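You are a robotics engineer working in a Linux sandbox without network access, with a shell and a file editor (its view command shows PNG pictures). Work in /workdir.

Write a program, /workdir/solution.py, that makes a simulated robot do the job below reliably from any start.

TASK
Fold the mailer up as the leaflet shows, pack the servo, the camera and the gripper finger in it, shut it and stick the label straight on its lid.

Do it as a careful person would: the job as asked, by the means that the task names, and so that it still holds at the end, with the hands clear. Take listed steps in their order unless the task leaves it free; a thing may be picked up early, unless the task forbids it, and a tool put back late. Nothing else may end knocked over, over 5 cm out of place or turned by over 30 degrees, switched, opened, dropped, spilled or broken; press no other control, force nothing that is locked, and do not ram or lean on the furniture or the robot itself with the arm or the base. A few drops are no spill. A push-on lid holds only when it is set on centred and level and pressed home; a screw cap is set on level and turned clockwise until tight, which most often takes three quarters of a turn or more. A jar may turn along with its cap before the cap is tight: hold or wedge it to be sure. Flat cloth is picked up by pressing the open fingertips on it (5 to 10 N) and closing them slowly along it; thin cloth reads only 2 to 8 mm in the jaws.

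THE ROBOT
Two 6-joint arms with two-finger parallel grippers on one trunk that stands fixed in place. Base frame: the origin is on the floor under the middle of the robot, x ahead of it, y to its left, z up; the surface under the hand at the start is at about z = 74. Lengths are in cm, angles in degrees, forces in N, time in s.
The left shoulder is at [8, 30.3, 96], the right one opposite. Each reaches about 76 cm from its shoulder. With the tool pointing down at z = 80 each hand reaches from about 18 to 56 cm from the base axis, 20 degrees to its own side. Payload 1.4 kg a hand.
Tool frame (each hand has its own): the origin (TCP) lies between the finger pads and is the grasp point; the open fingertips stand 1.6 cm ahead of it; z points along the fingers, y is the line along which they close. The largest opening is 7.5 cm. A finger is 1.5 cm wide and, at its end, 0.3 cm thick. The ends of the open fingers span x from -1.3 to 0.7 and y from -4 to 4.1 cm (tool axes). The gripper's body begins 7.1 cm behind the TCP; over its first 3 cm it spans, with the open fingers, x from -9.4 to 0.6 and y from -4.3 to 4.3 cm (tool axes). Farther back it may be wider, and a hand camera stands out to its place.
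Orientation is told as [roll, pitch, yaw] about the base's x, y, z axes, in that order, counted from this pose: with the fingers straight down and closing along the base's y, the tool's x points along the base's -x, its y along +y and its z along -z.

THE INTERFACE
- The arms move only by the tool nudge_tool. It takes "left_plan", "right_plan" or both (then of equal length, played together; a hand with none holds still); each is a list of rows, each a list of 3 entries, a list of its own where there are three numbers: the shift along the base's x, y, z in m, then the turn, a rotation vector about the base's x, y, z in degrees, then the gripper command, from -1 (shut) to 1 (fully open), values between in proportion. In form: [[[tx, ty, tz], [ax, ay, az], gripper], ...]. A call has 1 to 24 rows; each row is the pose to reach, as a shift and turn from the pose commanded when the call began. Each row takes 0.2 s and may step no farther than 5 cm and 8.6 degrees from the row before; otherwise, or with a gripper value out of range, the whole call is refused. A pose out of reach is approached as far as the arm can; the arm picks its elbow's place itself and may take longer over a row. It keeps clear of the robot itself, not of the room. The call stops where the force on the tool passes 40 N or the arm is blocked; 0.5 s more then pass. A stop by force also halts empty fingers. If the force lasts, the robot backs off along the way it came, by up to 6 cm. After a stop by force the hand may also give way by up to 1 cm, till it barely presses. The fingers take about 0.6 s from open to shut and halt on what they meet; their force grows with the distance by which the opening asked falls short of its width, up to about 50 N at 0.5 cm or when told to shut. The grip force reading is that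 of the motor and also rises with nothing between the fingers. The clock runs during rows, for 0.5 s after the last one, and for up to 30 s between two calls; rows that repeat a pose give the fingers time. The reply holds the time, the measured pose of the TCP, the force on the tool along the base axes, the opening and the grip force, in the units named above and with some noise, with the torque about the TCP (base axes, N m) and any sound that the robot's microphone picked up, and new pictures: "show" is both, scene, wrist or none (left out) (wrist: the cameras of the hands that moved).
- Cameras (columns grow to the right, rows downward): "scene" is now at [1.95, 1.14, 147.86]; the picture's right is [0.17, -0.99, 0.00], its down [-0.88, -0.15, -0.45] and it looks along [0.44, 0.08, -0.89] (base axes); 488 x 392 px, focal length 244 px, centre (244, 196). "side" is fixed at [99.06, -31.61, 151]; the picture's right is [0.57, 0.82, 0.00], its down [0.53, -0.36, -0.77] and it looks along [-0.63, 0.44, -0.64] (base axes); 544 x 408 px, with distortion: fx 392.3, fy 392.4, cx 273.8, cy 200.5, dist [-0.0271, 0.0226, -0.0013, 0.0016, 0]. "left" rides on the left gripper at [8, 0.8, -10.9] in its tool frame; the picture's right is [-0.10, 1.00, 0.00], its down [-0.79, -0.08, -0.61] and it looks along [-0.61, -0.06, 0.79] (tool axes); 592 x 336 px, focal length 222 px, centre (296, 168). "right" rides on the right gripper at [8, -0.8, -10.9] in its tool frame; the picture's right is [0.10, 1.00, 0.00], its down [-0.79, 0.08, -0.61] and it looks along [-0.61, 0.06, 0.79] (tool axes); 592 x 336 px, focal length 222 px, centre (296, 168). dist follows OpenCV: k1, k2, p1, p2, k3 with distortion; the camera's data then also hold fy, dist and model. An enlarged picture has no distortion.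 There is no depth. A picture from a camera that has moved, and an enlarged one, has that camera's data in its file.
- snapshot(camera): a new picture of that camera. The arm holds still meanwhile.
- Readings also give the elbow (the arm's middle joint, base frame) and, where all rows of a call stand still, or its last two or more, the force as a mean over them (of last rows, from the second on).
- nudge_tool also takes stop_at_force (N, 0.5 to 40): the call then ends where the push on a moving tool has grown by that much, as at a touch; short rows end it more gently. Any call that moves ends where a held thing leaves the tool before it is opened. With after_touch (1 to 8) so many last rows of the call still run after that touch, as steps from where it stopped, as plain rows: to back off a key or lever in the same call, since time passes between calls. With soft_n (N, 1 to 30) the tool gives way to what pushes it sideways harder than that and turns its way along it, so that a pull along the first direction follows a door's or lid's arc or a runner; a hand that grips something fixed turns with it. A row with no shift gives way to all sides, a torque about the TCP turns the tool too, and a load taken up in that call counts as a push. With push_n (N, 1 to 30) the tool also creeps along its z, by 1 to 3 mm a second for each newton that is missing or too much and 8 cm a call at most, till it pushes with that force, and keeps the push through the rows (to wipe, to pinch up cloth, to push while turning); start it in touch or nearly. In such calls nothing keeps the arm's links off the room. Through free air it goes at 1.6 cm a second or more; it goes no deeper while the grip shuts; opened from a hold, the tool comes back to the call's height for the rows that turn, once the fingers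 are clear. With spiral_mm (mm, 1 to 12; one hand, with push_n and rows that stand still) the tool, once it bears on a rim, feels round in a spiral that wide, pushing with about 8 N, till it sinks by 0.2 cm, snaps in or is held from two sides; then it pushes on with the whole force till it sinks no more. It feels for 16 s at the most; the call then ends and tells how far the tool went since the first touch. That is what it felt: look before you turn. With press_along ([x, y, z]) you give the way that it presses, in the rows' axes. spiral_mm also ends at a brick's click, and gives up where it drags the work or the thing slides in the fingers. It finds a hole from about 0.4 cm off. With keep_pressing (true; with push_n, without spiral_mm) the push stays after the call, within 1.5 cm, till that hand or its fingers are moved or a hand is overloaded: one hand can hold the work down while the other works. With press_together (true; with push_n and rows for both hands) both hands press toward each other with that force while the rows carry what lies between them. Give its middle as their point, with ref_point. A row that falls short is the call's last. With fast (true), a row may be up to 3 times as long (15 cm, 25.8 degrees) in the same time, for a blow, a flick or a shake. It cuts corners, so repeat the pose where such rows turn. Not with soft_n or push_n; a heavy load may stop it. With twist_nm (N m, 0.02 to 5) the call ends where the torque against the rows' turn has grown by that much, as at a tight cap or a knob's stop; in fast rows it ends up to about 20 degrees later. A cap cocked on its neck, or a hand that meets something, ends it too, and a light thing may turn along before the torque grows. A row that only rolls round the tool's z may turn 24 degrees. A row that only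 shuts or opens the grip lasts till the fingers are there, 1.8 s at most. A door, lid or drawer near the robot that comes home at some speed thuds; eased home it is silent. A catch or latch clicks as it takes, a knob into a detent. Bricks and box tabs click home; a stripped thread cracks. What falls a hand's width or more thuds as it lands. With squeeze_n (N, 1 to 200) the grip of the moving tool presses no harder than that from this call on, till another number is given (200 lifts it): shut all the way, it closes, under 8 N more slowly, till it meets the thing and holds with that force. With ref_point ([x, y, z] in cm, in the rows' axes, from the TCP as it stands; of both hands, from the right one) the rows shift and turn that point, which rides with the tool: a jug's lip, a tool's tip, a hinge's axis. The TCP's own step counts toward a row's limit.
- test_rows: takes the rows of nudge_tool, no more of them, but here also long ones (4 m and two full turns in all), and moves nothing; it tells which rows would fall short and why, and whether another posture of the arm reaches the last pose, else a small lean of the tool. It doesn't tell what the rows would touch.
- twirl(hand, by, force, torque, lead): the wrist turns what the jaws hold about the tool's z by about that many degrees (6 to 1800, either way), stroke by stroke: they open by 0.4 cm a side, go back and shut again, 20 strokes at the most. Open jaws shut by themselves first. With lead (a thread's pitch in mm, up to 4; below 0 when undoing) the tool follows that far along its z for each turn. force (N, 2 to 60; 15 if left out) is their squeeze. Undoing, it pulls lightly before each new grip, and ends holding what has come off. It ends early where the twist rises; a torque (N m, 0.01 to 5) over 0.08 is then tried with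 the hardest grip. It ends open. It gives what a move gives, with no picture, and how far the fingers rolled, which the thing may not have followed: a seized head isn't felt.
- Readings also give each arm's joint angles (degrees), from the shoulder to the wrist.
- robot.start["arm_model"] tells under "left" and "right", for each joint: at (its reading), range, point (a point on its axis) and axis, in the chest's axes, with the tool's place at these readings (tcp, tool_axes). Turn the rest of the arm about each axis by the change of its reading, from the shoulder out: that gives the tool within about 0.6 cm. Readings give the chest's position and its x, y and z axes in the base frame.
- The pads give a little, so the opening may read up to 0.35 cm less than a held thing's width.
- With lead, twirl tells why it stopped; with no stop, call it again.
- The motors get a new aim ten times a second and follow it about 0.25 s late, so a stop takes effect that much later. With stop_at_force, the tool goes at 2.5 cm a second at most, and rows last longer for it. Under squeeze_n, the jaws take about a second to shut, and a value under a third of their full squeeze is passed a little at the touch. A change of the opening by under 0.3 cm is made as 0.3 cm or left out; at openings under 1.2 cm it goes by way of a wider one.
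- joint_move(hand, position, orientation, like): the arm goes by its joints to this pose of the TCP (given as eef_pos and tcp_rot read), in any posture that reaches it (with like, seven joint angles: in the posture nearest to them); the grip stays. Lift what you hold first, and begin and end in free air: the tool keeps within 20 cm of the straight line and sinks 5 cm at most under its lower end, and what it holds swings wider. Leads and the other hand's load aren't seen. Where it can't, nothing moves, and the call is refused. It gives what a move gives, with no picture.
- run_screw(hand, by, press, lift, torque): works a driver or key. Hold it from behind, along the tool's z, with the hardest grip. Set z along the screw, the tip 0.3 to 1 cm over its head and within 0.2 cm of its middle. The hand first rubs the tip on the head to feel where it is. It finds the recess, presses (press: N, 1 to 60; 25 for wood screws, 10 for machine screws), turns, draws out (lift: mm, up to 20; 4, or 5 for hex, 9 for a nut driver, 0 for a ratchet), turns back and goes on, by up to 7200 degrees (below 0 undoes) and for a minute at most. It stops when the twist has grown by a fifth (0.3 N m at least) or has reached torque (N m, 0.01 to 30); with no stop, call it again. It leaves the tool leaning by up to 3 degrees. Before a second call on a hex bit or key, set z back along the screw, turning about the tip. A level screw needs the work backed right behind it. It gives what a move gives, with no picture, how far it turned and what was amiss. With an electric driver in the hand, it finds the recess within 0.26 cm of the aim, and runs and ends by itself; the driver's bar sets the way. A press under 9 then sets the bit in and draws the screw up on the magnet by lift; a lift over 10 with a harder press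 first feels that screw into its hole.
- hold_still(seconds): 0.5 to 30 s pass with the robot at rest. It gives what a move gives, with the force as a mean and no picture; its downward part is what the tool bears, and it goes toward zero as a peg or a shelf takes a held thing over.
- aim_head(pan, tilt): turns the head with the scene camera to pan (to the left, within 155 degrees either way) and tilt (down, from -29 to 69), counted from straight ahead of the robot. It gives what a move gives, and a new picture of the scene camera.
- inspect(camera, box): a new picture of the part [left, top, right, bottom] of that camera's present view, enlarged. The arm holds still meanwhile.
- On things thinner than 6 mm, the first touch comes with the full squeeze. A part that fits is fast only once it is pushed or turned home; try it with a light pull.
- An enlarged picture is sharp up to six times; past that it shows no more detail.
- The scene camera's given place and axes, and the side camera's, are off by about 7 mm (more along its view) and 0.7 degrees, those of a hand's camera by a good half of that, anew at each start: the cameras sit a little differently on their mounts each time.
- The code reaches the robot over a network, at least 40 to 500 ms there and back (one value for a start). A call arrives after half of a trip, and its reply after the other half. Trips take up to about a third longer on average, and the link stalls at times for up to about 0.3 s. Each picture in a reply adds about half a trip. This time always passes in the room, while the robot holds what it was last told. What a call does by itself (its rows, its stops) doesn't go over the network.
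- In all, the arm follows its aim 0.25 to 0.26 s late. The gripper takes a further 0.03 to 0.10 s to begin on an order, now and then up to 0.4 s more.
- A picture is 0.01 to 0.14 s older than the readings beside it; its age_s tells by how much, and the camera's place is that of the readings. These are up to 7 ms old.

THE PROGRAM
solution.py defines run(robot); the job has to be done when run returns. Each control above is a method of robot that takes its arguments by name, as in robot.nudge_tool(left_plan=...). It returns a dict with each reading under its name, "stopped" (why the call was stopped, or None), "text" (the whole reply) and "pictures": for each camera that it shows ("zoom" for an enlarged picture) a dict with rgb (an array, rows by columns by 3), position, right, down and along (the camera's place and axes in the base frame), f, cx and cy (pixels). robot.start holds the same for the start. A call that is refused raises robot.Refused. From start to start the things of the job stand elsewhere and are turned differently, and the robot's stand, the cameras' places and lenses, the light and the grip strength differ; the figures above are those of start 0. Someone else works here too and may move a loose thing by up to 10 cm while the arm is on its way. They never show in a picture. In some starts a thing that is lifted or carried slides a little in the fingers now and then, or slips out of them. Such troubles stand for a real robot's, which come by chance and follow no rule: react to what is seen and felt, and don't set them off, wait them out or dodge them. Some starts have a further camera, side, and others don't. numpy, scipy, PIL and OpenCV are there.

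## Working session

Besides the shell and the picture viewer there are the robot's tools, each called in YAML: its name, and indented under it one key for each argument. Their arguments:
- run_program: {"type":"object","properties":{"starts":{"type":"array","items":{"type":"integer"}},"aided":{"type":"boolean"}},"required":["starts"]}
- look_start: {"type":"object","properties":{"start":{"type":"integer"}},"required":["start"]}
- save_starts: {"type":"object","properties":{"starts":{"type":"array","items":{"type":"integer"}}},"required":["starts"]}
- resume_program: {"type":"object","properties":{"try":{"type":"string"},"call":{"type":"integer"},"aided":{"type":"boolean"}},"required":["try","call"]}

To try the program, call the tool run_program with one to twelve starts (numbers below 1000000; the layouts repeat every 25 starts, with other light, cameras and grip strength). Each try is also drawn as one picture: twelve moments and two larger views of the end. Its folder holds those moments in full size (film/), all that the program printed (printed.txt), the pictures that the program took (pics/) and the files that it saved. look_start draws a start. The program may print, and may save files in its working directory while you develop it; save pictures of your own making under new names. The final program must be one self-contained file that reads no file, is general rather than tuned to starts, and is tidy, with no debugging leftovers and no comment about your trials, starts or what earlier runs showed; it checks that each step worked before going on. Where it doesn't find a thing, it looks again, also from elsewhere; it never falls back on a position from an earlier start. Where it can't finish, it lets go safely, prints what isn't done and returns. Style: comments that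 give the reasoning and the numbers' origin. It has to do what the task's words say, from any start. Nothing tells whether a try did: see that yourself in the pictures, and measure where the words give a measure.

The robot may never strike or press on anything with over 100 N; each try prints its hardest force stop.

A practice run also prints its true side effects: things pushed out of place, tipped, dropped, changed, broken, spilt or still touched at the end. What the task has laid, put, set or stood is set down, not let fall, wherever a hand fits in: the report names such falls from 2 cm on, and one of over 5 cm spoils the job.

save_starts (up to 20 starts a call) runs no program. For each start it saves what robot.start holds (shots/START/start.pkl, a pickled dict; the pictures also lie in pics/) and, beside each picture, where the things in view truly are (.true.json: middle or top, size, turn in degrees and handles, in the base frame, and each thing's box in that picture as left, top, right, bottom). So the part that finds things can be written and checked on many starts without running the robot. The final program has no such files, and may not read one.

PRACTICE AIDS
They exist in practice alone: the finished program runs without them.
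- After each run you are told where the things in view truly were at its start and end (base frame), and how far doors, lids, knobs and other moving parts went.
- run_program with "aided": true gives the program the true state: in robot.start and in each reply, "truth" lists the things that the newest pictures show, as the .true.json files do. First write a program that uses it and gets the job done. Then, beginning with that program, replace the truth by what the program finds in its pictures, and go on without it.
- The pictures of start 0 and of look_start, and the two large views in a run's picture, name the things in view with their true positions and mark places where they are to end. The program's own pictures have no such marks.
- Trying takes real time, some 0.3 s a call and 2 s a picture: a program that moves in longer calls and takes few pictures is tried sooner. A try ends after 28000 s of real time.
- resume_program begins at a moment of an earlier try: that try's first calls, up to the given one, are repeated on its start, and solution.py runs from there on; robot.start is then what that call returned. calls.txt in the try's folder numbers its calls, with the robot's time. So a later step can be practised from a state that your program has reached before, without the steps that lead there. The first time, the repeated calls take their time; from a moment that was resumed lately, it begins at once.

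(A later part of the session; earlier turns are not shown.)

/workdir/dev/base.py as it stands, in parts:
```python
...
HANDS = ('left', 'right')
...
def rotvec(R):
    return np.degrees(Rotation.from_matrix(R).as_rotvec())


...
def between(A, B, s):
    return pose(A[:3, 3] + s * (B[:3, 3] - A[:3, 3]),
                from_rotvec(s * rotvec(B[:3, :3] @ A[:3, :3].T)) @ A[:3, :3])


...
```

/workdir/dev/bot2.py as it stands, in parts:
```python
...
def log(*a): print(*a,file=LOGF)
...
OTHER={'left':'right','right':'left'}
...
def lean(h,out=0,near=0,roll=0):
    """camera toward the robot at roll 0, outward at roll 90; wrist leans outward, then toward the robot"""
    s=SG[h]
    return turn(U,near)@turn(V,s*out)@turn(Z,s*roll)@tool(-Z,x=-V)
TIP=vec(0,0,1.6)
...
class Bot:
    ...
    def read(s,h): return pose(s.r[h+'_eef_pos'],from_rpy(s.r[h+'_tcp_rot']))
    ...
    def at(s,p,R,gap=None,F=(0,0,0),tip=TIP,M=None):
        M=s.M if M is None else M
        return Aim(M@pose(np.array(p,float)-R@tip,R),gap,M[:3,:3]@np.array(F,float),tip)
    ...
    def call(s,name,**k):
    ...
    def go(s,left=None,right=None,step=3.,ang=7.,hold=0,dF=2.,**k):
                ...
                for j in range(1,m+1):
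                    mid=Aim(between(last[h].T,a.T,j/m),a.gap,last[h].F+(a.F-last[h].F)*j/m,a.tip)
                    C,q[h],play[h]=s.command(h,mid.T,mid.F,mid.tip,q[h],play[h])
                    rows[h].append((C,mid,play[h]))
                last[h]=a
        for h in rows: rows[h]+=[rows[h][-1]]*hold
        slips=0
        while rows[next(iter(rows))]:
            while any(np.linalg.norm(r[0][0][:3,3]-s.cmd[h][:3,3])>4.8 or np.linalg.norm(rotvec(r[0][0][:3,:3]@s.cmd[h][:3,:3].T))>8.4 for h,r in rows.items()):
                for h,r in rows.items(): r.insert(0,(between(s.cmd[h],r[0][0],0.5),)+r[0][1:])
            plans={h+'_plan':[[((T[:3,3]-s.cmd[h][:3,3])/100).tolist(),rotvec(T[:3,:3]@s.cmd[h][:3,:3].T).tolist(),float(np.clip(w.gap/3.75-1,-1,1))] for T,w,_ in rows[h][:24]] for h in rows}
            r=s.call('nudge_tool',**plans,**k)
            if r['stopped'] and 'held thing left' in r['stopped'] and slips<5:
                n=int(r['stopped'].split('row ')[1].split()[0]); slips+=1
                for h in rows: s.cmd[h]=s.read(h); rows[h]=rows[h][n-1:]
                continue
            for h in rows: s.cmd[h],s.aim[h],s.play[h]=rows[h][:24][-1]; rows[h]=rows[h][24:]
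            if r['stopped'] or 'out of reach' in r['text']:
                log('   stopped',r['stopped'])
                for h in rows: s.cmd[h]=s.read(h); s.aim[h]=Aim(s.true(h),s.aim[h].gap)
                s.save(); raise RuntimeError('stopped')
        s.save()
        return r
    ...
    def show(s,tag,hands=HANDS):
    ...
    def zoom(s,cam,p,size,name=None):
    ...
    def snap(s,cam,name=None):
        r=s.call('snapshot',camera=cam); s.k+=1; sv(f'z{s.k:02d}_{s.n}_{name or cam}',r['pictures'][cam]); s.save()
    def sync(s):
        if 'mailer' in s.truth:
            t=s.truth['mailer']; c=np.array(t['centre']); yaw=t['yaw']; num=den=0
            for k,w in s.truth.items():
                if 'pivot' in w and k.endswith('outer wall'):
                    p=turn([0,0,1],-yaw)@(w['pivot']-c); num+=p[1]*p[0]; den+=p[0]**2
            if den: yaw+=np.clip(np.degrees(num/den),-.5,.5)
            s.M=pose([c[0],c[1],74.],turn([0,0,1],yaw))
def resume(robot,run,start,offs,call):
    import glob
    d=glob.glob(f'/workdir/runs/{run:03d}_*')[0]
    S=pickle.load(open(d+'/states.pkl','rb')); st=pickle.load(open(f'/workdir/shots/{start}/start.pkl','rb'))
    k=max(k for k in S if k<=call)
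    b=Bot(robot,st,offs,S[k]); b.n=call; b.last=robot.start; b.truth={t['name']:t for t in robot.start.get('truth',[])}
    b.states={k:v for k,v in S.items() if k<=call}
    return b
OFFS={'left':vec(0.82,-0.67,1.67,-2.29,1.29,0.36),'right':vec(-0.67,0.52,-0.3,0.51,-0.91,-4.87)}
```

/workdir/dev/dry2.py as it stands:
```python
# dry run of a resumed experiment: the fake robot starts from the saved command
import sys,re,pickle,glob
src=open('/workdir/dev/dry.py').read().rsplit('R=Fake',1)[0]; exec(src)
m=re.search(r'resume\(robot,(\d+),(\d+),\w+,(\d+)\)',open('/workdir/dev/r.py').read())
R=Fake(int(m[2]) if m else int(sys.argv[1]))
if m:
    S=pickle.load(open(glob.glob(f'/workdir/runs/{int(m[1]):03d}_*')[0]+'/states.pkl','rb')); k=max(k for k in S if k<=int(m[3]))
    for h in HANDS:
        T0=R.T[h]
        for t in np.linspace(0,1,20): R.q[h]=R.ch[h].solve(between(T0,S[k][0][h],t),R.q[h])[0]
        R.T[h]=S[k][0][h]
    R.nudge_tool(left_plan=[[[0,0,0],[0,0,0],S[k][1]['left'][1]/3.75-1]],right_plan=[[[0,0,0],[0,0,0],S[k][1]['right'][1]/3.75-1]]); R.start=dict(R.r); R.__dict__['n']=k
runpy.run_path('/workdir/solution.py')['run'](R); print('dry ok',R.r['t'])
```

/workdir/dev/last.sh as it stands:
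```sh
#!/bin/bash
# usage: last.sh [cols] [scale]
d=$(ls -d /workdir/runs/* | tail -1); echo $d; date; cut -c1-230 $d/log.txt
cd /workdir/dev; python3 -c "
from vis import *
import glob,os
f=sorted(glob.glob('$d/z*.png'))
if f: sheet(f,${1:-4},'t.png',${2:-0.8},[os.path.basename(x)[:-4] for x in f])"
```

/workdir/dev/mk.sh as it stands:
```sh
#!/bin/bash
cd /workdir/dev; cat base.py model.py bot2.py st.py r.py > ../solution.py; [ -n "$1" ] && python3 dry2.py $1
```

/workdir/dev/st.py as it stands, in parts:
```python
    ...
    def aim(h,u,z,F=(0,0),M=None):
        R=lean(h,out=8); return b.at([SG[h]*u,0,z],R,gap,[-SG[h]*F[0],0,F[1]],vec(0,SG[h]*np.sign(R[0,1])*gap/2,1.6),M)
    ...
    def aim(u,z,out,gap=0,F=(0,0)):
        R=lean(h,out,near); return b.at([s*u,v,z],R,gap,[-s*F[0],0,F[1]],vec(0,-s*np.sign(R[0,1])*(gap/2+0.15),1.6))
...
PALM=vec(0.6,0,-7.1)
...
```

View /workdir/dev/leaf.png

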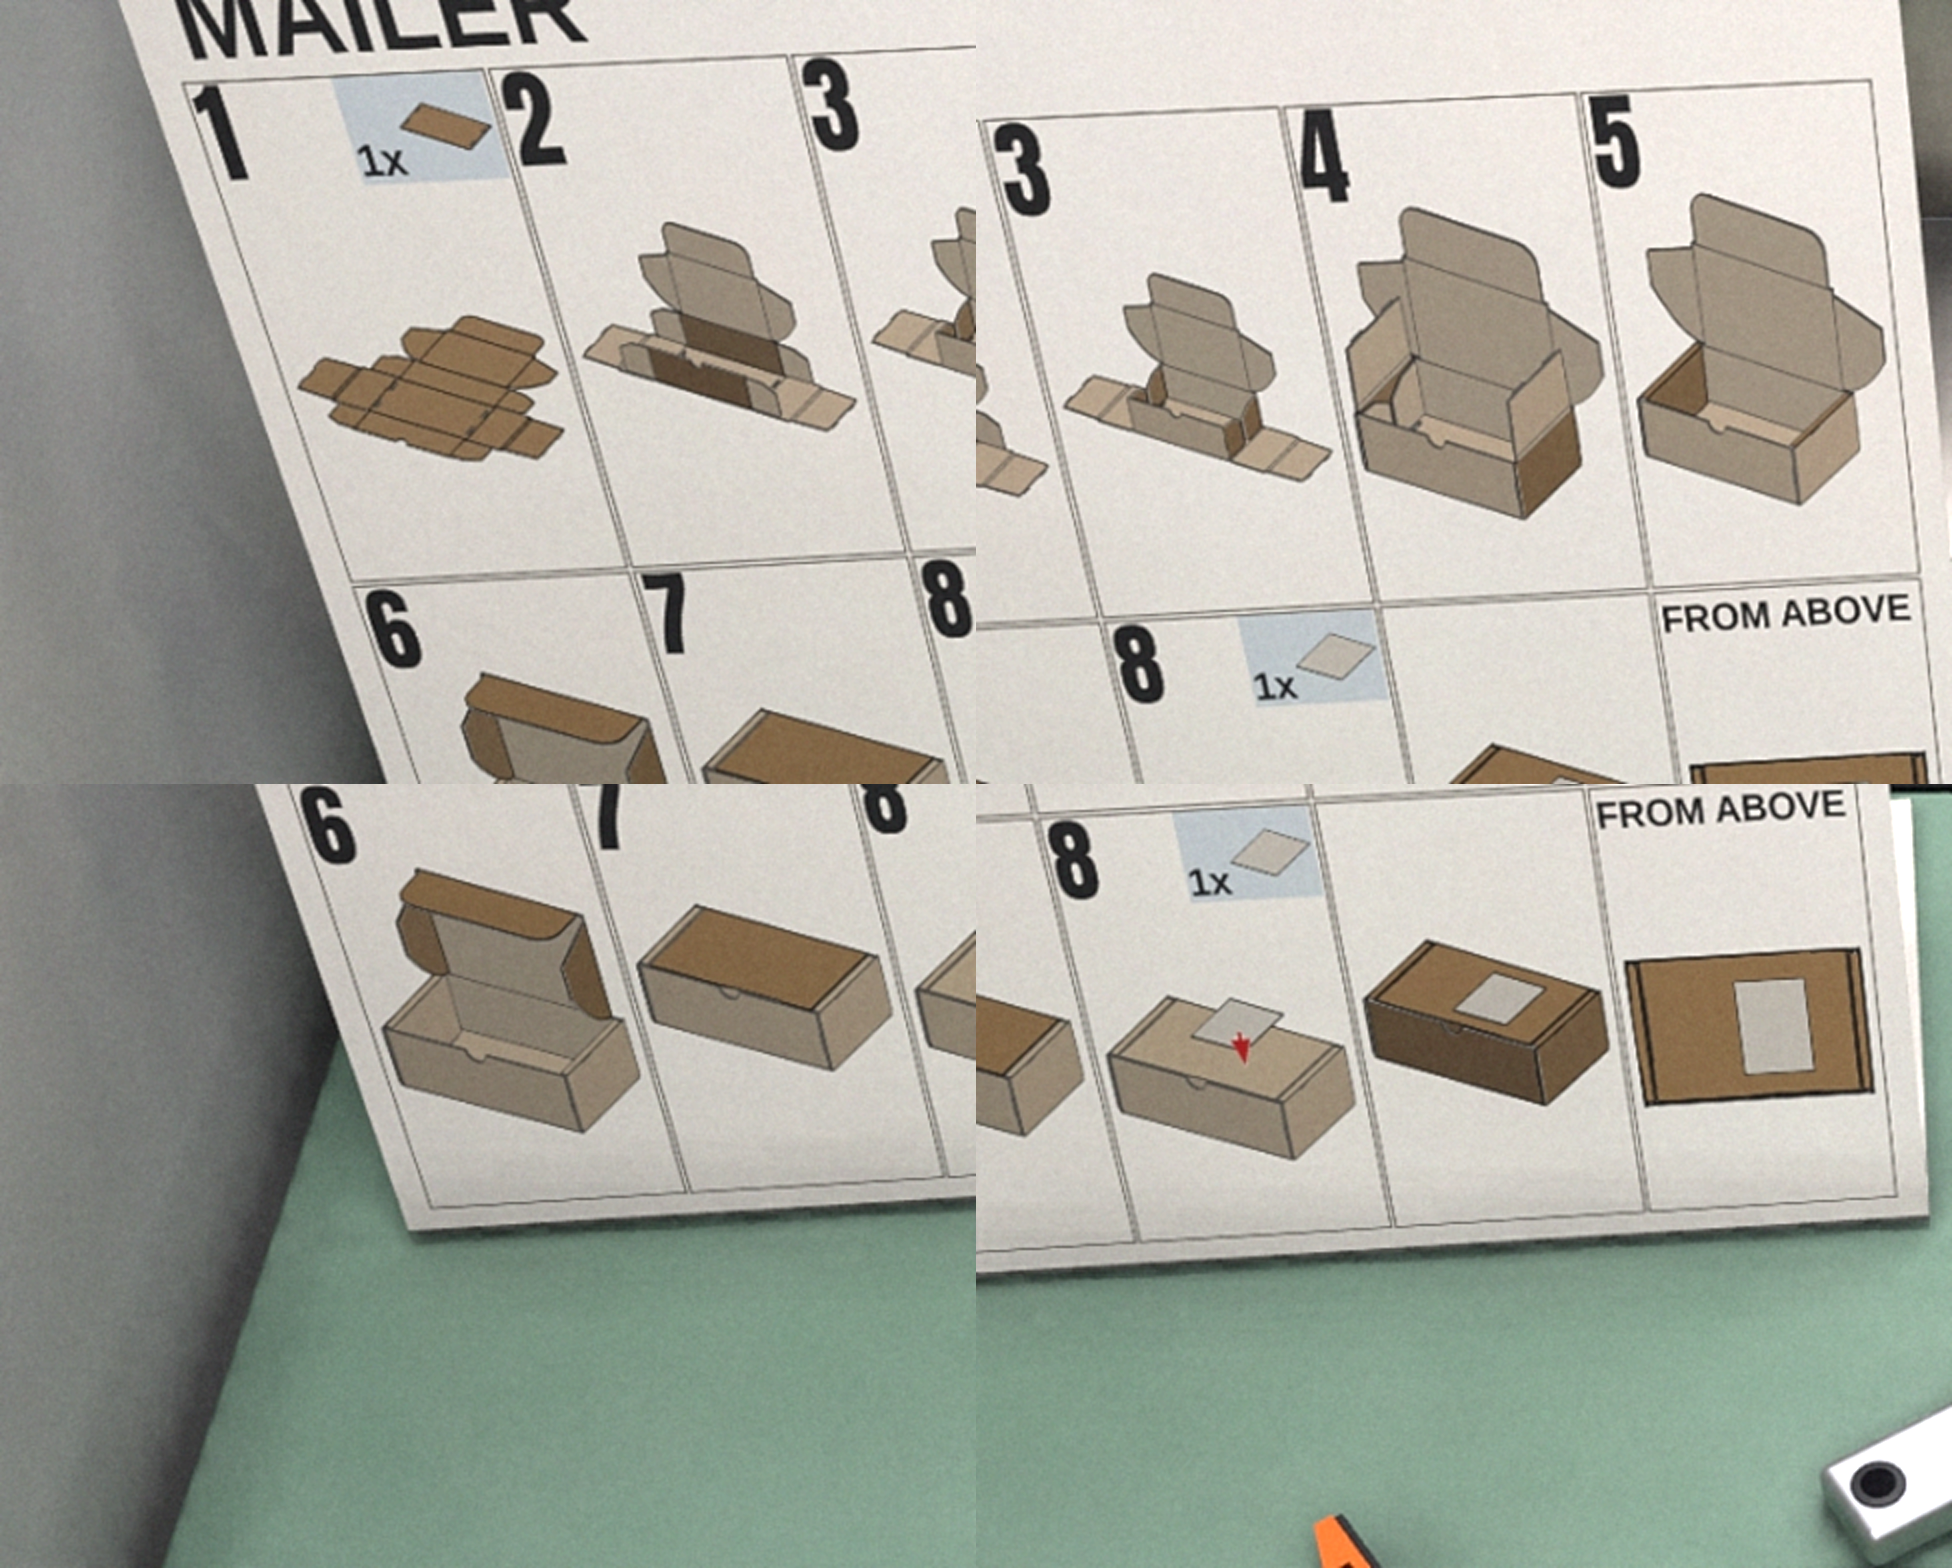

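```bash
cd /workdir/dev && python3 - <<'E'
s=open('bot2.py').read()
old=s[s.index("            while any(np.linalg.norm(r[0][0][:3,3]-s.cmd[h][:3,3])>4.8"):s.index("            plans={h+'_plan'")]
new='''            i=0
            while i<len(rows[next(iter(rows))]):
                was={h:r[i-1][0] if i else s.cmd[h] for h,r in rows.items()}
                if any(np.linalg.norm(r[i][0][:3,3]-was[h][:3,3])>4.8 or np.linalg.norm(rotvec(r[i][0][:3,:3]@was[h][:3,:3].T))>8.4 for h,r in rows.items()):
                    for h,r in rows.items(): r.insert(i,(between(was[h],r[i][0],0.5),)+r[i][1:])
                else: i+=1
'''
s=s.replace(old,new)
open('bot2.py','w').write(s)
E
cat > r.py <<'E'
def run(robot):
    b=resume(robot,44,9,OFFS,105); b.sync()
    h='right'; s=1; near=45; v=2.8
    R=lean(h,0,near); v0=v+(R@(PALM-TIP))[1]
    def P(z,gap,F): return b.at([s*9.5,v0,z],R,gap,[-s*1,0,-F],PALM)
    for F in (22,26,30,34):
        b.go(**{h:P(7.1,1.0,F)},hold=1); b.show(f'press{F}')
    b.snap(h)
    b.go(**{h:P(7.1,0,32)},hold=2); b.show('shut',[h])
    b.go(**{h:P(7.5,2.5,0)},hold=2,dF=5); b.show('open',[h])
    b.go(**{h:b.at([s*9.5,-2,12],lean(h,0,30),2.5)}); b.show('off',[h])
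    b.zoom('scene',[s*9,0,4],30)
E
./mk.sh
```

```text
(no output)
```

resume_program:
  try: "044_start9"
  call: 105
  aided: true

```text
start 9: the program crashed; ended at 205 s after 6 calls; force stops 1, the hardest at 41 N; side effects: spares box left back ear is still touched; spares box right side is still touched; spares box right inner is still touched; spares box right roll is still touched; picture: runs/045_start9/film.png
truly, at the start (base frame, cm): mailer middle [41.5, -2.2, 74.1], turned -100.0 degrees; servo middle [28.5, 40.4, 74.9], turned 28.0 degrees; mailer inside top [41.9, -2.3, 74.3], turned -100.0 degrees; camera middle [27.8, 25.1, 74.9], turned 112.0 degrees; gripper finger middle [45.3, 44.8, 74.9], turned 16.0 degrees; label middle [33.0, -38.2, 81.5], turned -105.0 degrees; mailer left front ear middle [34.4, 11.6, 74.1], turned to -0.0 degrees (shut 90.0, open 0.0); label feeder middle [37.1, -39.3, 77.7], turned -105.0 degrees; mailer left inner wall middle [45.2, 18.1, 74.1], turned to 0.0 degrees (shut 90.0, open 0.0); mailer left wall top middle [44.5, 14.5, 74.1], turned to 0.0 degrees (shut 90.0, open 0.0); mailer left outer wall middle [43.9, 10.8, 74.1], turned to 0.0 degrees (shut 90.0, open 0.0); mailer front wall middle [32.1, -0.5, 74.1], turned to 0.0 degrees (shut 90.0, open 0.0); mailer left back ear middle [53.0, 8.2, 74.1], turned to 0.0 degrees (shut 90.0, open 0.0); mailer right inner wall middle [37.8, -22.5, 74.1], turned to 0.0 degrees (shut 90.0, open 0.0); mailer right wall top middle [38.5, -18.9, 74.1], turned to 0.0 degrees (shut 90.0, open 0.0); mailer back wall middle [50.9, -3.9, 74.1], turned to -0.0 degrees (shut 90.0, open 0.0)
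truly, at the end (base frame, cm): mailer middle [39.1, 0.2, 74.2], turned -88.0 degrees; servo middle [28.5, 40.4, 74.9], turned 28.0 degrees; mailer inside top [39.5, 0.2, 74.3], turned -88.0 degrees; camera middle [27.8, 25.1, 74.9], turned 112.0 degrees; gripper finger middle [45.3, 44.8, 74.9], turned 16.0 degrees; label middle [33.0, -38.2, 81.5], turned -105.0 degrees; mailer left back ear middle [42.1, 9.8, 77.4], turned to 89.3 degrees (shut 90.0, open 0.0); mailer right outer wall middle [39.5, -9.7, 77.6], turned to 90.0 degrees (shut 90.0, open 0.0); mailer right inner wall middle [39.5, -9.0, 77.8], turned to 110.7 degrees (shut 90.0, open 0.0); mailer right wall top middle [39.5, -9.3, 81.1], turned to 68.9 degrees (shut 90.0, open 0.0); mailer left outer wall middle [38.6, 13.4, 74.2], turned to 0.5 degrees (shut 90.0, open 0.0); mailer left front ear middle [34.9, 9.5, 77.7], turned to 89.4 degrees (shut 90.0, open 0.0); mailer right front ear middle [35.7, -9.5, 77.7], turned to 89.6 degrees (shut 90.0, open 0.0); mailer left wall top middle [38.4, 17.1, 74.2], turned to 0.7 degrees (shut 90.0, open 0.0); mailer back wall middle [45.2, 0.4, 77.6], turned to 91.2 degrees (shut 90.0, open 0.0); mailer right lid wing middle [45.7, -10.8, 87.0], turned to -1.5 degrees (shut 90.0, open 0.0)
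truly, parts that move: mailer left front ear turns from 90 (shut) to 0 (open) degrees: -0 at the start, -0 to 89.8 on the way, 89.4 at the end; mailer left inner wall turns from 90 (shut) to 0 (open) degrees: 0 at the start, 0 to 42 on the way, 42 at the end; mailer left wall top turns from 90 (shut) to 0 (open) degrees: 0 at the start, 0 to 0.7 on the way, 0.7 at the end; mailer left outer wall turns from 90 (shut) to 0 (open) degrees: 0 at the start, 0 to 0.6 on the way, 0.5 at the end; mailer front wall turns from 90 (shut) to 0 (open) degrees: 0 at the start, 0 to 0 on the way, 0 at the end; mailer left back ear turns from 90 (shut) to 0 (open) degrees: 0 at the start, 0 to 90.7 on the way, 89.3 at the end; mailer right inner wall turns from 90 (shut) to 0 (open) degrees: 0 at the start, 0 to 123.6 on the way, 110.7 at the end; mailer right wall top turns from 90 (shut) to 0 (open) degrees: 0 at the start, 0 to 69 on the way, 68.9 at the end
Traceback (most recent call last):
  File "solution.py", line 440, in run
    b.go(**{h:P(7.1,1.0,F)},hold=1); b.show(f'press{F}')
    ~~~~^^^^^^^^^^^^^^^^^^^^^^^^^^^
  File "solution.py", line 214, in go
    s.save(); raise RuntimeError('stopped')
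              ^^^^^^^^^^^^^^^^^^^^^^^^^^^^^
RuntimeError: stopped
```

```bash
cd /workdir/dev && ./last.sh 2 1
```

```text
/workdir/runs/045_start9
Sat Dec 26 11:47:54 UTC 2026
   # 106 ['stopped in row 4 (right hand): the held thing left the tool; the commanded pose is now the measured one']
107 press22  l[-9.6  1.6  2.9] e[-0.7 -0.1 -0.4] F[-1. -1.  0.] g0.21 r[ 9.5 -3.5  7.2] e[-0.   0.3  0.1] F[ 2. -6. 30.] g1.02 B=91.3 Lfe=89.8 Lbe=89.6 Lo=0.5 Lt=0.7 Rfe=90 Rbe=90 Ro=90.4 Rt=58 Ri=120.3 M=[38.9, 0.1, 74.2],-89.0,0
   # 108 ['stopped in row 1 (right hand): the held thing left the tool; the commanded pose is now the measured one']
109 press26  l[-9.8  1.7  2.9] e[-0.9 -0.  -0.4] F[-0.  3. -0.] g0.21 r[ 9.5 -3.4  6.9] e[-0.   0.3 -0.2] F[ 4. -7. 34.] g0.99 B=91.2 Lfe=89.4 Lbe=89.3 Lo=0.5 Lt=0.7 Rfe=89.8 Rbe=89.8 Ro=90.2 Rt=66.3 Ri=113.4 M=[39.1, 0.2, 74.2],-
110 press30  l[-9.8  1.7  2.9] e[-0.9 -0.  -0.4] F[-1.  0.  0.] g0.21 r[ 9.5 -3.4  6.8] e[-0.   0.3 -0.3] F[ 2. -4. 36.] g0.99 B=91.2 Lfe=89.4 Lbe=89.2 Lo=0.5 Lt=0.7 Rfe=89.7 Rbe=89.7 Ro=90.1 Rt=68.7 Ri=111 M=[39.1, 0.2, 74.2],-88
   # 111 ['stopped in row 3 (right hand): the force on the tool passed its limit at 41 N (the readings are from after the stop); the commanded pose is now the measured one']
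   stopped stopped in row 3 (right hand): the force on the tool passed its limit at 41 N (the readings are from after the stop); the commanded pose is now the measured one
```

```bash
cd /workdir/dev && python3 - <<'E'
s=open('bot2.py').read()
old=s[s.index("                for h in rows: s.cmd[h]=s.read(h); rows[h]=rows[h][n-1:]\n"):s.index("                continue\n")]
new='''                for h in rows: rows[h]=rows[h][n-1:]
                for h in HANDS:
                    if h not in rows: rows[h]=[(s.cmd[h],s.aim[h],s.play[h])]*len(rows[OTHER[h]])
                    s.cmd[h]=s.read(h)
'''
s=s.replace(old,new)
open('bot2.py','w').write(s)
E
cat > r.py <<'E'
def run(robot):
    b=resume(robot,44,9,OFFS,105); b.sync()
    h='right'; s=1; near=45; v=2.8
    R=lean(h,0,near); v0=v+(R@(PALM-TIP))[1]
    R=lean(h,0,54)
    def P(z,gap,F): return b.at([s*9.5,v0,z],R,gap,[-s*1,0,-F],PALM)
    for F in (18,22,26,29):
        b.go(**{h:P(7.1,1.0,F)},hold=1); b.show(f'press{F}')
    b.snap(h); b.zoom('scene',[s*9,0,4],25); b.zoom('side',[s*9,0,4],25)
    b.go(**{h:P(7.1,0,29)},hold=2); b.show('shut',[h])
    b.go(**{h:P(7.5,2.5,0)},hold=2,dF=5); b.show('open',[h])
    b.go(**{h:b.at([s*9.5,-2,12],lean(h,0,30),2.5)}); b.show('off',[h])
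    b.zoom('scene',[s*9,0,4],30)
E
./mk.sh
```

```text
(no output)
```

resume_program:
  try: "044_start9"
  call: 105
  aided: true

```text
start 9: the program ran to its end; ended at 212 s after 14 calls; force stops 0; side effects: spares box left back ear is still touched; picture: runs/046_start9/film.png
truly, at the start (base frame, cm): mailer middle [41.5, -2.2, 74.1], turned -100.0 degrees; servo middle [28.5, 40.4, 74.9], turned 28.0 degrees; mailer inside top [41.9, -2.3, 74.3], turned -100.0 degrees; camera middle [27.8, 25.1, 74.9], turned 112.0 degrees; gripper finger middle [45.3, 44.8, 74.9], turned 16.0 degrees; label middle [33.0, -38.2, 81.5], turned -105.0 degrees; mailer left front ear middle [34.4, 11.6, 74.1], turned to -0.0 degrees (shut 90.0, open 0.0); label feeder middle [37.1, -39.3, 77.7], turned -105.0 degrees; mailer left inner wall middle [45.2, 18.1, 74.1], turned to 0.0 degrees (shut 90.0, open 0.0); mailer left wall top middle [44.5, 14.5, 74.1], turned to 0.0 degrees (shut 90.0, open 0.0); mailer left outer wall middle [43.9, 10.8, 74.1], turned to 0.0 degrees (shut 90.0, open 0.0); mailer front wall middle [32.1, -0.5, 74.1], turned to 0.0 degrees (shut 90.0, open 0.0); mailer left back ear middle [53.0, 8.2, 74.1], turned to 0.0 degrees (shut 90.0, open 0.0); mailer right inner wall middle [37.8, -22.5, 74.1], turned to 0.0 degrees (shut 90.0, open 0.0); mailer right wall top middle [38.5, -18.9, 74.1], turned to 0.0 degrees (shut 90.0, open 0.0); mailer back wall middle [50.9, -3.9, 74.1], turned to -0.0 degrees (shut 90.0, open 0.0)
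truly, at the end (base frame, cm): mailer middle [38.9, -0.1, 74.1], turned -89.0 degrees; servo middle [28.5, 40.4, 74.9], turned 28.0 degrees; mailer inside top [39.3, -0.1, 74.3], turned -89.0 degrees; camera middle [27.8, 25.1, 74.9], turned 112.0 degrees; gripper finger middle [45.3, 44.8, 74.9], turned 16.0 degrees; label middle [33.0, -38.2, 81.5], turned -105.0 degrees; mailer left back ear middle [41.9, 9.5, 77.4], turned to 89.4 degrees (shut 90.0, open 0.0); mailer left outer wall middle [38.5, 13.2, 74.2], turned to 0.4 degrees (shut 90.0, open 0.0); mailer left front ear middle [34.8, 9.3, 77.7], turned to 89.9 degrees (shut 90.0, open 0.0); mailer right wall top middle [39.1, -9.6, 81.0], turned to 76.4 degrees (shut 90.0, open 0.0); mailer left wall top middle [38.4, 16.9, 74.2], turned to 0.6 degrees (shut 90.0, open 0.0); mailer right lid wing middle [45.2, -11.2, 87.0], turned to -1.4 degrees (shut 90.0, open 0.0); mailer right front ear middle [35.3, -9.7, 77.7], turned to 89.7 degrees (shut 90.0, open 0.0); mailer right inner wall middle [39.1, -9.2, 77.8], turned to 102.8 degrees (shut 90.0, open 0.0); mailer right outer wall middle [39.1, -9.9, 77.6], turned to 89.7 degrees (shut 90.0, open 0.0); mailer left inner wall middle [38.4, 19.7, 76.5], turned to 42.0 degrees (shut 90.0, open 0.0)
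truly, parts that move: mailer left front ear turns from 90 (shut) to 0 (open) degrees: -0 at the start, -0 to 89.9 on the way, 89.9 at the end; mailer left inner wall turns from 90 (shut) to 0 (open) degrees: 0 at the start, 0 to 42 on the way, 42 at the end; mailer left wall top turns from 90 (shut) to 0 (open) degrees: 0 at the start, 0 to 0.7 on the way, 0.6 at the end; mailer left outer wall turns from 90 (shut) to 0 (open) degrees: 0 at the start, 0 to 0.5 on the way, 0.4 at the end; mailer front wall turns from 90 (shut) to 0 (open) degrees: 0 at the start, 0 to 0 on the way, 0 at the end; mailer left back ear turns from 90 (shut) to 0 (open) degrees: 0 at the start, 0 to 90.5 on the way, 89.4 at the end; mailer right inner wall turns from 90 (shut) to 0 (open) degrees: 0 at the start, 0 to 102.8 on the way, 102.8 at the end; mailer right wall top turns from 90 (shut) to 0 (open) degrees: 0 at the start, 0 to 77.2 on the way, 76.4 at the end
```

```bash
cd /workdir/dev && ./last.sh 2 1
```

```text
/workdir/runs/046_start9
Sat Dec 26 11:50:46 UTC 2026
   # 106 ['stopped in row 3 (right hand): the held thing left the tool; the commanded pose is now the measured one']
   # 107 ['stopped in row 2 (right hand): the held thing left the tool; the commanded pose is now the measured one']
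   # 108 ['stopped in row 1 (right hand): the held thing left the tool; the commanded pose is now the measured one']
109 press18  l[-9.6  1.3  2.7] e[-0.7 -0.4 -0.6] F[-0.  2.  8.] g0.21 r[ 9.5 -3.6  7.5] e[-0.   0.1  0.4] F[ 2. -4. 24.] g0.91 B=91.1 Lfe=89.9 Lbe=89.3 Lt=0.7 Li=42 Rfe=90 Ro=90.3 Rt=61.2 Rw=-1.4 M=[38.9, -0.1, 74.1],-88.0,0
110 press22  l[-9.6  1.4  2.7] e[-0.7 -0.3 -0.6] F[-1.  1. 10.] g0.21 r[ 9.5 -3.9  7.1] e[-0.  -0.1  0. ] F[ 2. -3. 26.] g0.93 B=91.1 Lfe=89.9 Lbe=89.3 Lt=0.7 Li=42 Rfe=89.9 Ro=90.3 Rt=65.5 Rw=-1.4 M=[38.9, -0.1, 74.1],-88.0,0
111 press26  l[-9.6  1.4  2.7] e[-0.7 -0.3 -0.6] F[-1.  1. 10.] g0.21 r[ 9.6 -4.1  6.8] e[ 0.1 -0.3 -0.3] F[ 1. -3. 28.] g0.93 B=91.1 Lfe=89.9 Lbe=89.3 Lt=0.7 Li=42 Rfe=89.8 Ro=90.2 Rt=69.2 Rw=-1.4 M=[38.9, -0.1, 74.1],-88.0,0
112 press29  l[-9.6  1.3  2.7] e[-0.7 -0.4 -0.6] F[-1.  0. 11.] g0.21 r[ 9.7 -4.1  6.8] e[ 0.2 -0.3 -0.3] F[-0. -2. 27.] g0.93 B=91.1 Lfe=89.9 Lbe=89.2 Lt=0.7 Li=42 Rfe=89.7 Ro=90.1 Rt=71.5 Rw=-1.4 M=[38.9, -0.1, 74.1],-88.0,0
114 pic 2 None B=91.1 Lfe=89.9 Lbe=89.2 Lt=0.7 Li=42 Rfe=89.6 Ro=90.1 Rt=72.2 Rw=-1.4 M=[38.9, -0.1, 74.1],-88.0,0
115 pic 3 None B=91.1 Lfe=89.9 Lbe=89.3 Lt=0.7 Rfe=89.6 Rbe=89.6 Ro=90 Rt=72.6 Rw=-1.4 M=[38.9, -0.1, 74.1],-88.0,0
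116 shut  r[ 9.7 -4.1  6.8] e[ 0.2 -0.3 -0.3] F[ 2. -1. 27.] g0.87 B=91.1 Lfe=89.9 Lbe=89.3 Lt=0.6 Rfe=89.9 Rbe=89.8 Ro=90.3 Rt=74.2 Rw=-1.4 M=[38.9, -0.1, 74.1],-88.0,0
117 open  r[ 9.2 -3.7  7.8] e[-0.3  0.1  0.3] F[-1.  1. -2.] g2.48 B=91.1 Lfe=89.9 Lbe=89.3 Lt=0.6 Rfe=89.7 Rbe=89.6 Ro=89.7 Rt=77.2 Rw=-1.4 M=[38.9, -0.1, 74.1],-88.0,0
118 off  r[ 9.5 -2.1 12.1] e[-0.  -0.1  0.1] F[-0.  0. -2.] g2.48 B=91.1 Lfe=89.9 Lbe=89.4 Lt=0.6 Li=42 Rfe=89.7 Ro=89.7 Rt=76.5 Rw=-1.4 M=[38.9, -0.1, 74.1],-89.0,0
119 pic 4 None Lfe=89.9 Lbe=89.4 Lt=0.6 Li=42 Rfe=89.7 Ro=89.7 Rt=76.5 Ri=102.8 Rw=-1.4 M=[38.9, -0.1, 74.1],-89.0,0
```

View /workdir/dev/t.png

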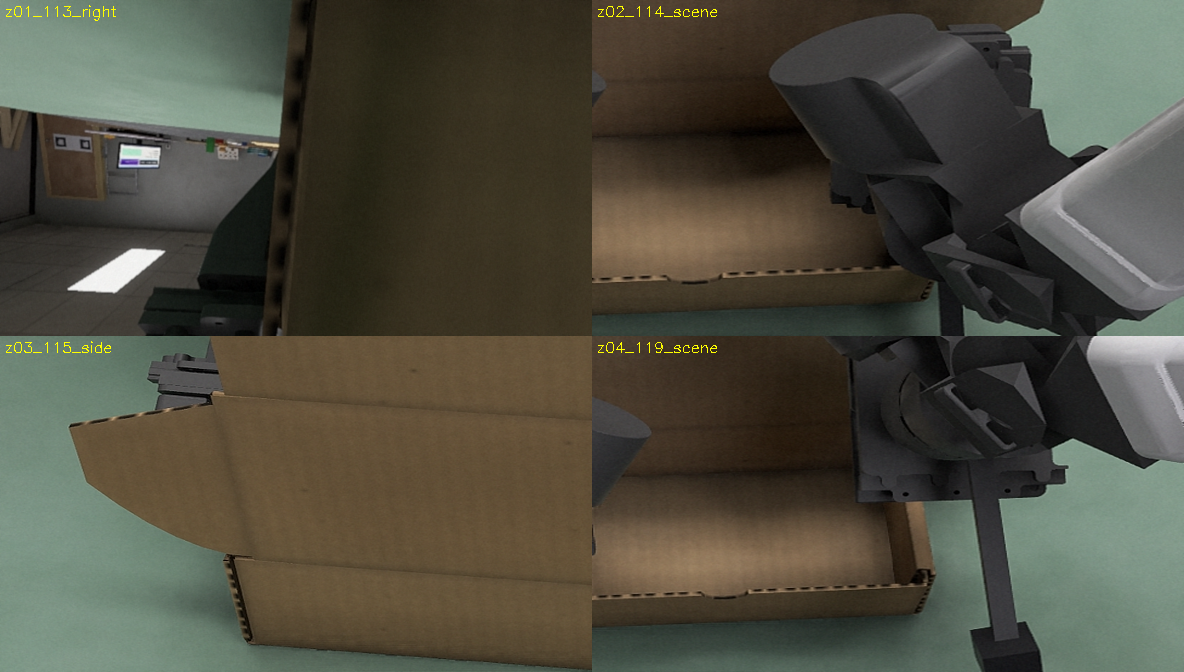

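```bash
cd /workdir/dev && cat > r.py <<'E'
def run(robot):
    b=resume(robot,46,9,OFFS,112); b.sync()
    h='right'; s=1; near=45; v=2.8
    R=lean(h,0,near); v0=v+(R@(PALM-TIP))[1]
    R=lean(h,0,54)
    def P(z,gap,F): return b.at([s*9.5,v0,z],R,gap,[-s*1,0,-F],PALM)
    log(list(robot.start.keys())); log(robot.start['text'][:1500])
    for i in range(3):
        b.call('hold_still',seconds=1); b.show('wait',[h]); log([l for l in b.last['text'].split('\n') if 'click' in l or 'sound' in l])
    b.go(**{h:P(7.1,0,29)},hold=2); b.show('shut',[h]); log([l for l in b.last['text'].split('\n') if 'click' in l or 'sound' in l])
    b.go(**{h:P(7.1,1.5,29)},hold=2); b.show('loose',[h]); log([l for l in b.last['text'].split('\n') if 'click' in l or 'sound' in l])
    b.go(**{h:P(7.5,2.5,0)},hold=2,dF=5); b.show('open',[h]); log([l for l in b.last['text'].split('\n') if 'click' in l or 'sound' in l])
    b.go(**{h:b.at([s*9.5,-2,10],lean(h,0,30),2.5)}); b.show('off',[h])
    R=lean(h,0,10,90)
    b.go(**{h:b.at([s*9.4,-1,9],R,1)}); b.show('over',[h])
    for F in (3,12,22,30,0):
        b.go(**{h:b.at([s*9.4,-1,7.15],R,1,[0,0,-F])},hold=2,step=1); b.show(f'tip{F}',[h])
    b.go(**{h:b.at([s*22,-3,12],R,1)}); b.show('off',[h])
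    b.zoom('scene',[s*7,0,4],25)
E
./mk.sh
```

```text
(no output)
```

resume_program:
  try: "046_start9"
  call: 112
  aided: true

```text
start 9: the program ran to its end; ended at 234 s after 15 calls; force stops 0; side effects: spares box left back ear is still touched; picture: runs/047_start9/film.png
truly, at the start (base frame, cm): mailer middle [41.5, -2.2, 74.1], turned -100.0 degrees; servo middle [28.5, 40.4, 74.9], turned 28.0 degrees; mailer inside top [41.9, -2.3, 74.3], turned -100.0 degrees; camera middle [27.8, 25.1, 74.9], turned 112.0 degrees; gripper finger middle [45.3, 44.8, 74.9], turned 16.0 degrees; label middle [33.0, -38.2, 81.5], turned -105.0 degrees; mailer left front ear middle [34.4, 11.6, 74.1], turned to -0.0 degrees (shut 90.0, open 0.0); label feeder middle [37.1, -39.3, 77.7], turned -105.0 degrees; mailer left inner wall middle [45.2, 18.1, 74.1], turned to 0.0 degrees (shut 90.0, open 0.0); mailer left wall top middle [44.5, 14.5, 74.1], turned to 0.0 degrees (shut 90.0, open 0.0); mailer left outer wall middle [43.9, 10.8, 74.1], turned to 0.0 degrees (shut 90.0, open 0.0); mailer front wall middle [32.1, -0.5, 74.1], turned to 0.0 degrees (shut 90.0, open 0.0); mailer left back ear middle [53.0, 8.2, 74.1], turned to 0.0 degrees (shut 90.0, open 0.0); mailer right inner wall middle [37.8, -22.5, 74.1], turned to 0.0 degrees (shut 90.0, open 0.0); mailer right wall top middle [38.5, -18.9, 74.1], turned to 0.0 degrees (shut 90.0, open 0.0); mailer back wall middle [50.9, -3.9, 74.1], turned to -0.0 degrees (shut 90.0, open 0.0)
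truly, at the end (base frame, cm): mailer middle [38.9, -0.1, 74.1], turned -89.0 degrees; servo middle [28.5, 40.4, 74.9], turned 28.0 degrees; mailer inside top [39.3, -0.1, 74.3], turned -89.0 degrees; camera middle [27.8, 25.1, 74.9], turned 112.0 degrees; gripper finger middle [45.3, 44.8, 74.9], turned 16.0 degrees; label middle [33.0, -38.2, 81.5], turned -105.0 degrees; mailer left back ear middle [41.9, 9.5, 77.4], turned to 89.4 degrees (shut 90.0, open 0.0); mailer left front ear middle [35.1, 9.3, 77.5], turned to 89.9 degrees (shut 90.0, open 0.0); mailer left outer wall middle [38.5, 13.2, 74.2], turned to 0.4 degrees (shut 90.0, open 0.0); mailer left wall top middle [38.4, 16.9, 74.2], turned to 0.6 degrees (shut 90.0, open 0.0); mailer left inner wall middle [38.3, 19.7, 76.5], turned to 41.9 degrees (shut 90.0, open 0.0); mailer back wall middle [44.9, 0.1, 77.6], turned to 91.1 degrees (shut 90.0, open 0.0); mailer left lid wing middle [44.6, 11.3, 87.0], turned to 0.3 degrees (shut 90.0, open 0.0); mailer front wall middle [32.6, -0.3, 77.5], turned to 87.8 degrees (shut 90.0, open 0.0); mailer right lid wing middle [45.2, -11.2, 87.0], turned to -1.4 degrees (shut 90.0, open 0.0); mailer right wall top middle [39.1, -9.6, 81.0], turned to 90.2 degrees (shut 90.0, open 0.0)
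truly, parts that move: mailer left front ear turns from 90 (shut) to 0 (open) degrees: -0 at the start, -0 to 89.9 on the way, 89.9 at the end; mailer left inner wall turns from 90 (shut) to 0 (open) degrees: 0 at the start, 0 to 42 on the way, 41.9 at the end; mailer left wall top turns from 90 (shut) to 0 (open) degrees: 0 at the start, 0 to 0.7 on the way, 0.6 at the end; mailer left outer wall turns from 90 (shut) to 0 (open) degrees: 0 at the start, 0 to 0.5 on the way, 0.4 at the end; mailer front wall turns from 90 (shut) to 0 (open) degrees: 0 at the start, 0 to 87.8 on the way, 87.8 at the end; mailer left back ear turns from 90 (shut) to 0 (open) degrees: 0 at the start, 0 to 90.5 on the way, 89.4 at the end; mailer right inner wall turns from 90 (shut) to 0 (open) degrees: 0 at the start, 0 to 0 on the way, 0 at the end; mailer right wall top turns from 90 (shut) to 0 (open) degrees: 0 at the start, 0 to 90.6 on the way, 90.2 at the end
```

```bash
cd /workdir/dev && ./last.sh 1 1.5
```

```text
/workdir/runs/047_start9
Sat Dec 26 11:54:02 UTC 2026
['stopped', 'text', 't', 'left_eef_pos', 'left_tcp_rot', 'left_ft_force', 'left_wrist_torque', 'left_finger_gap', 'left_grip_force', 'left_joint angles', 'left_elbow', 'right_eef_pos', 'right_tcp_rot', 'right_ft_force', 'right_wri
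t: 205.0
left_eef_pos: [40.29, 9.68, 76.37]
left_tcp_rot: [1.9, -47.0, -1.6]
left_ft_force: [-0.1, 1.6, 11.0]
left_wrist_torque: [-0.18, -0.3, 0.05]
left_finger_gap: 0.21
left_grip_force: 50.5
left_joint angles: [39.4, 30.7, 0.0, 133.8, -23.8, 118.3, 28.3]
left_elbow: [18.01, 20.19, 118.71]
right_eef_pos: [40.91, -9.12, 77.51]
right_tcp_rot: [4.5, -54.9, -5.9]
right_ft_force: [-1.6, -0.7, 27.3]
right_wrist_torque: [-0.07, 1.25, -0.24]
right_finger_gap: 0.93
right_grip_force: 3.9
right_joint angles: [41.0, 31.0, 0.0, 138.1, -36.1, 122.8, 30.0]
right_elbow: [17.81, -19.79, 118.61]
right joints allow a turn about the tool's z of: [90.0, -100.0]
chest position: [-0.03, 0.0, 96.0]
chest axes: [[1.0, 0.0, 0.0005], [0.0, 1.0, -0.0001], [-0.0005, 0.0001, 1.0]]
head pan, tilt: [-1.9, 64.7]
113 wait  r[ 9.6 -4.3  6.8] e[ 0.2 -0.3 -0.3] F[ 0. -0. 26.] g0.93 B=91.1 Lfe=89.9 Lbe=89.3 Lt=0.7 Li=42 Rfe=89.6 Ro=90 Rt=74.3 Rw=-1.4 M=[38.9, -0.1, 74.1],-88.0,0
[]
114 wait  r[ 9.6 -4.3  6.7] e[ 0.2 -0.3 -0.4] F[ 0. -0. 26.] g0.95 B=91.1 Lfe=89.9 Lbe=89.3 Lt=0.6 Li=42 Rfe=89.6 Ro=89.8 Rt=77.8 Rw=-1.4 M=[38.9, -0.1, 74.1],-88.0,0
[]
   # 115 ['heard: click, click']
115 wait  r[ 9.5 -4.3  6.7] e[ 0.2 -0.3 -0.4] F[-0. -1. 27.] g0.95 B=91.1 Lfe=89.9 Lbe=89.3 Lt=0.6 Li=42 Rfe=89.6 Ro=89.7 Rt=80.1 Rw=-1.4 M=[38.9, -0.1, 74.1],-88.0,0
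['heard: click, click']
116 shut  r[ 9.7 -4.2  6.7] e[ 0.2 -0.4 -0.4] F[ 0. -4. 30.] g0.88 B=91.1 Lfe=89.9 Lbe=89.2 Lt=0.6 Li=42 Rfe=89.6 Ro=90 Rt=80.2 Rw=-1.4 M=[38.9, -0.1, 74.1],-88.0,0
[]
117 loose  r[ 9.5 -4.2  6.6] e[ 0.  -0.4 -0.5] F[-3. -2. 27.] g1.45 B=91.1 Lfe=89.9 Lbe=89.2 Lt=0.6 Li=42 Rfe=89.5 Ro=89.6 Rt=90.4 Rw=-1.4 M=[38.9, -0.1, 74.1],-88.0,0
[]
118 open  r[ 9.1 -3.6  7.6] e[-0.4  0.2  0.1] F[ 1. -1. -1.] g2.45 B=91.1 Lfe=89.9 Lbe=89.3 Lt=0.6 Li=42 Rfe=89.5 Ro=89.6 Rt=90.2 Rw=-1.4 M=[38.9, -0.1, 74.1],-88.0,0
[]
119 off  r[ 9.5 -2.  10. ] e[ 0.  0. -0.] F[-0. -0. -2.] g2.46 B=91.1 Lfe=89.9 Lbe=89.3 Lt=0.6 Li=42 Rfe=89.5 Ro=89.6 Rt=90.2 Rw=-1.4 M=[38.9, -0.1, 74.1],-88.0,0
120 over  r[ 9.4 -1.   8.8] e[ 0.  -0.  -0.2] F[ 2. -1.  0.] g0.91 B=91.1 Lfe=89.9 Lbe=89.3 Lt=0.6 Li=42 Rfe=89.5 Ro=89.6 Rt=90.2 Rw=-1.4 M=[38.9, -0.1, 74.1],-89.0,0
121 tip3  r[ 9.5 -1.4  7.1] e[ 0.1 -0.4 -0. ] F[-1. -1.  5.] g0.91 B=91.1 Lfe=89.9 Lbe=89.3 Lt=0.6 Li=42 Rfe=89.5 Ro=89.6 Rt=90.2 Rw=-1.4 M=[38.9, -0.1, 74.1],-89.0,0
122 tip12  r[ 9.5 -1.5  7. ] e[ 0.1 -0.5 -0.2] F[-1.  0. 15.] g0.89 B=91.1 Lfe=89.9 Lbe=89.3 Lt=0.6 Li=42 Rfe=89.5 Ro=89.6 Rt=90.2 Rw=-1.4 M=[38.9, -0.1, 74.1],-88.0,0
123 tip22  r[ 9.6 -1.7  6.8] e[ 0.2 -0.7 -0.3] F[-0. -0. 23.] g0.87 B=91.1 Lfe=89.9 Lbe=89.3 Lt=0.6 Li=42 Rfe=89.5 Ro=89.6 Rt=90.2 Rw=-1.4 M=[38.9, -0.1, 74.1],-88.0,0
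124 tip30  r[ 9.7 -2.   6.3] e[ 0.3 -1.  -0.9] F[-1.  2. 29.] g0.86 B=91.1 Lfe=89.9 Lbe=89.2 Lt=0.6 Li=41.9 Rfe=89.5 Ro=89.6 Rt=90.6 Rw=-1.4 M=[38.9, -0.1, 74.1],-88.0,0
125 tip0  r[ 9.5 -1.3  7.2] e[ 0.1 -0.3  0. ] F[ 0. -0.  4.] g0.91 B=91.1 Lfe=89.9 Lbe=89.3 Lt=0.6 Li=41.9 Rfe=89.5 Ro=89.6 Rt=90.6 Rw=-1.4 M=[38.9, -0.1, 74.1],-88.0,0
126 off  r[22.  -2.9 12. ] e[-0.   0.1  0. ] F[-2.  2.  0.] g0.91 F=87.8 B=91.1 Lfe=89.9 Lbe=89.3 Lt=0.6 Li=41.9 Rt=90.2 Rw=-1.4 M=[38.9, -0.1, 74.1],-89.0,0
127 pic 1 None F=87.8 B=91.1 Lfe=89.9 Lbe=89.3 Lt=0.6 Li=41.9 Rt=90.2 Rw=-1.4 M=[38.9, -0.1, 74.1],-89.0,0
```

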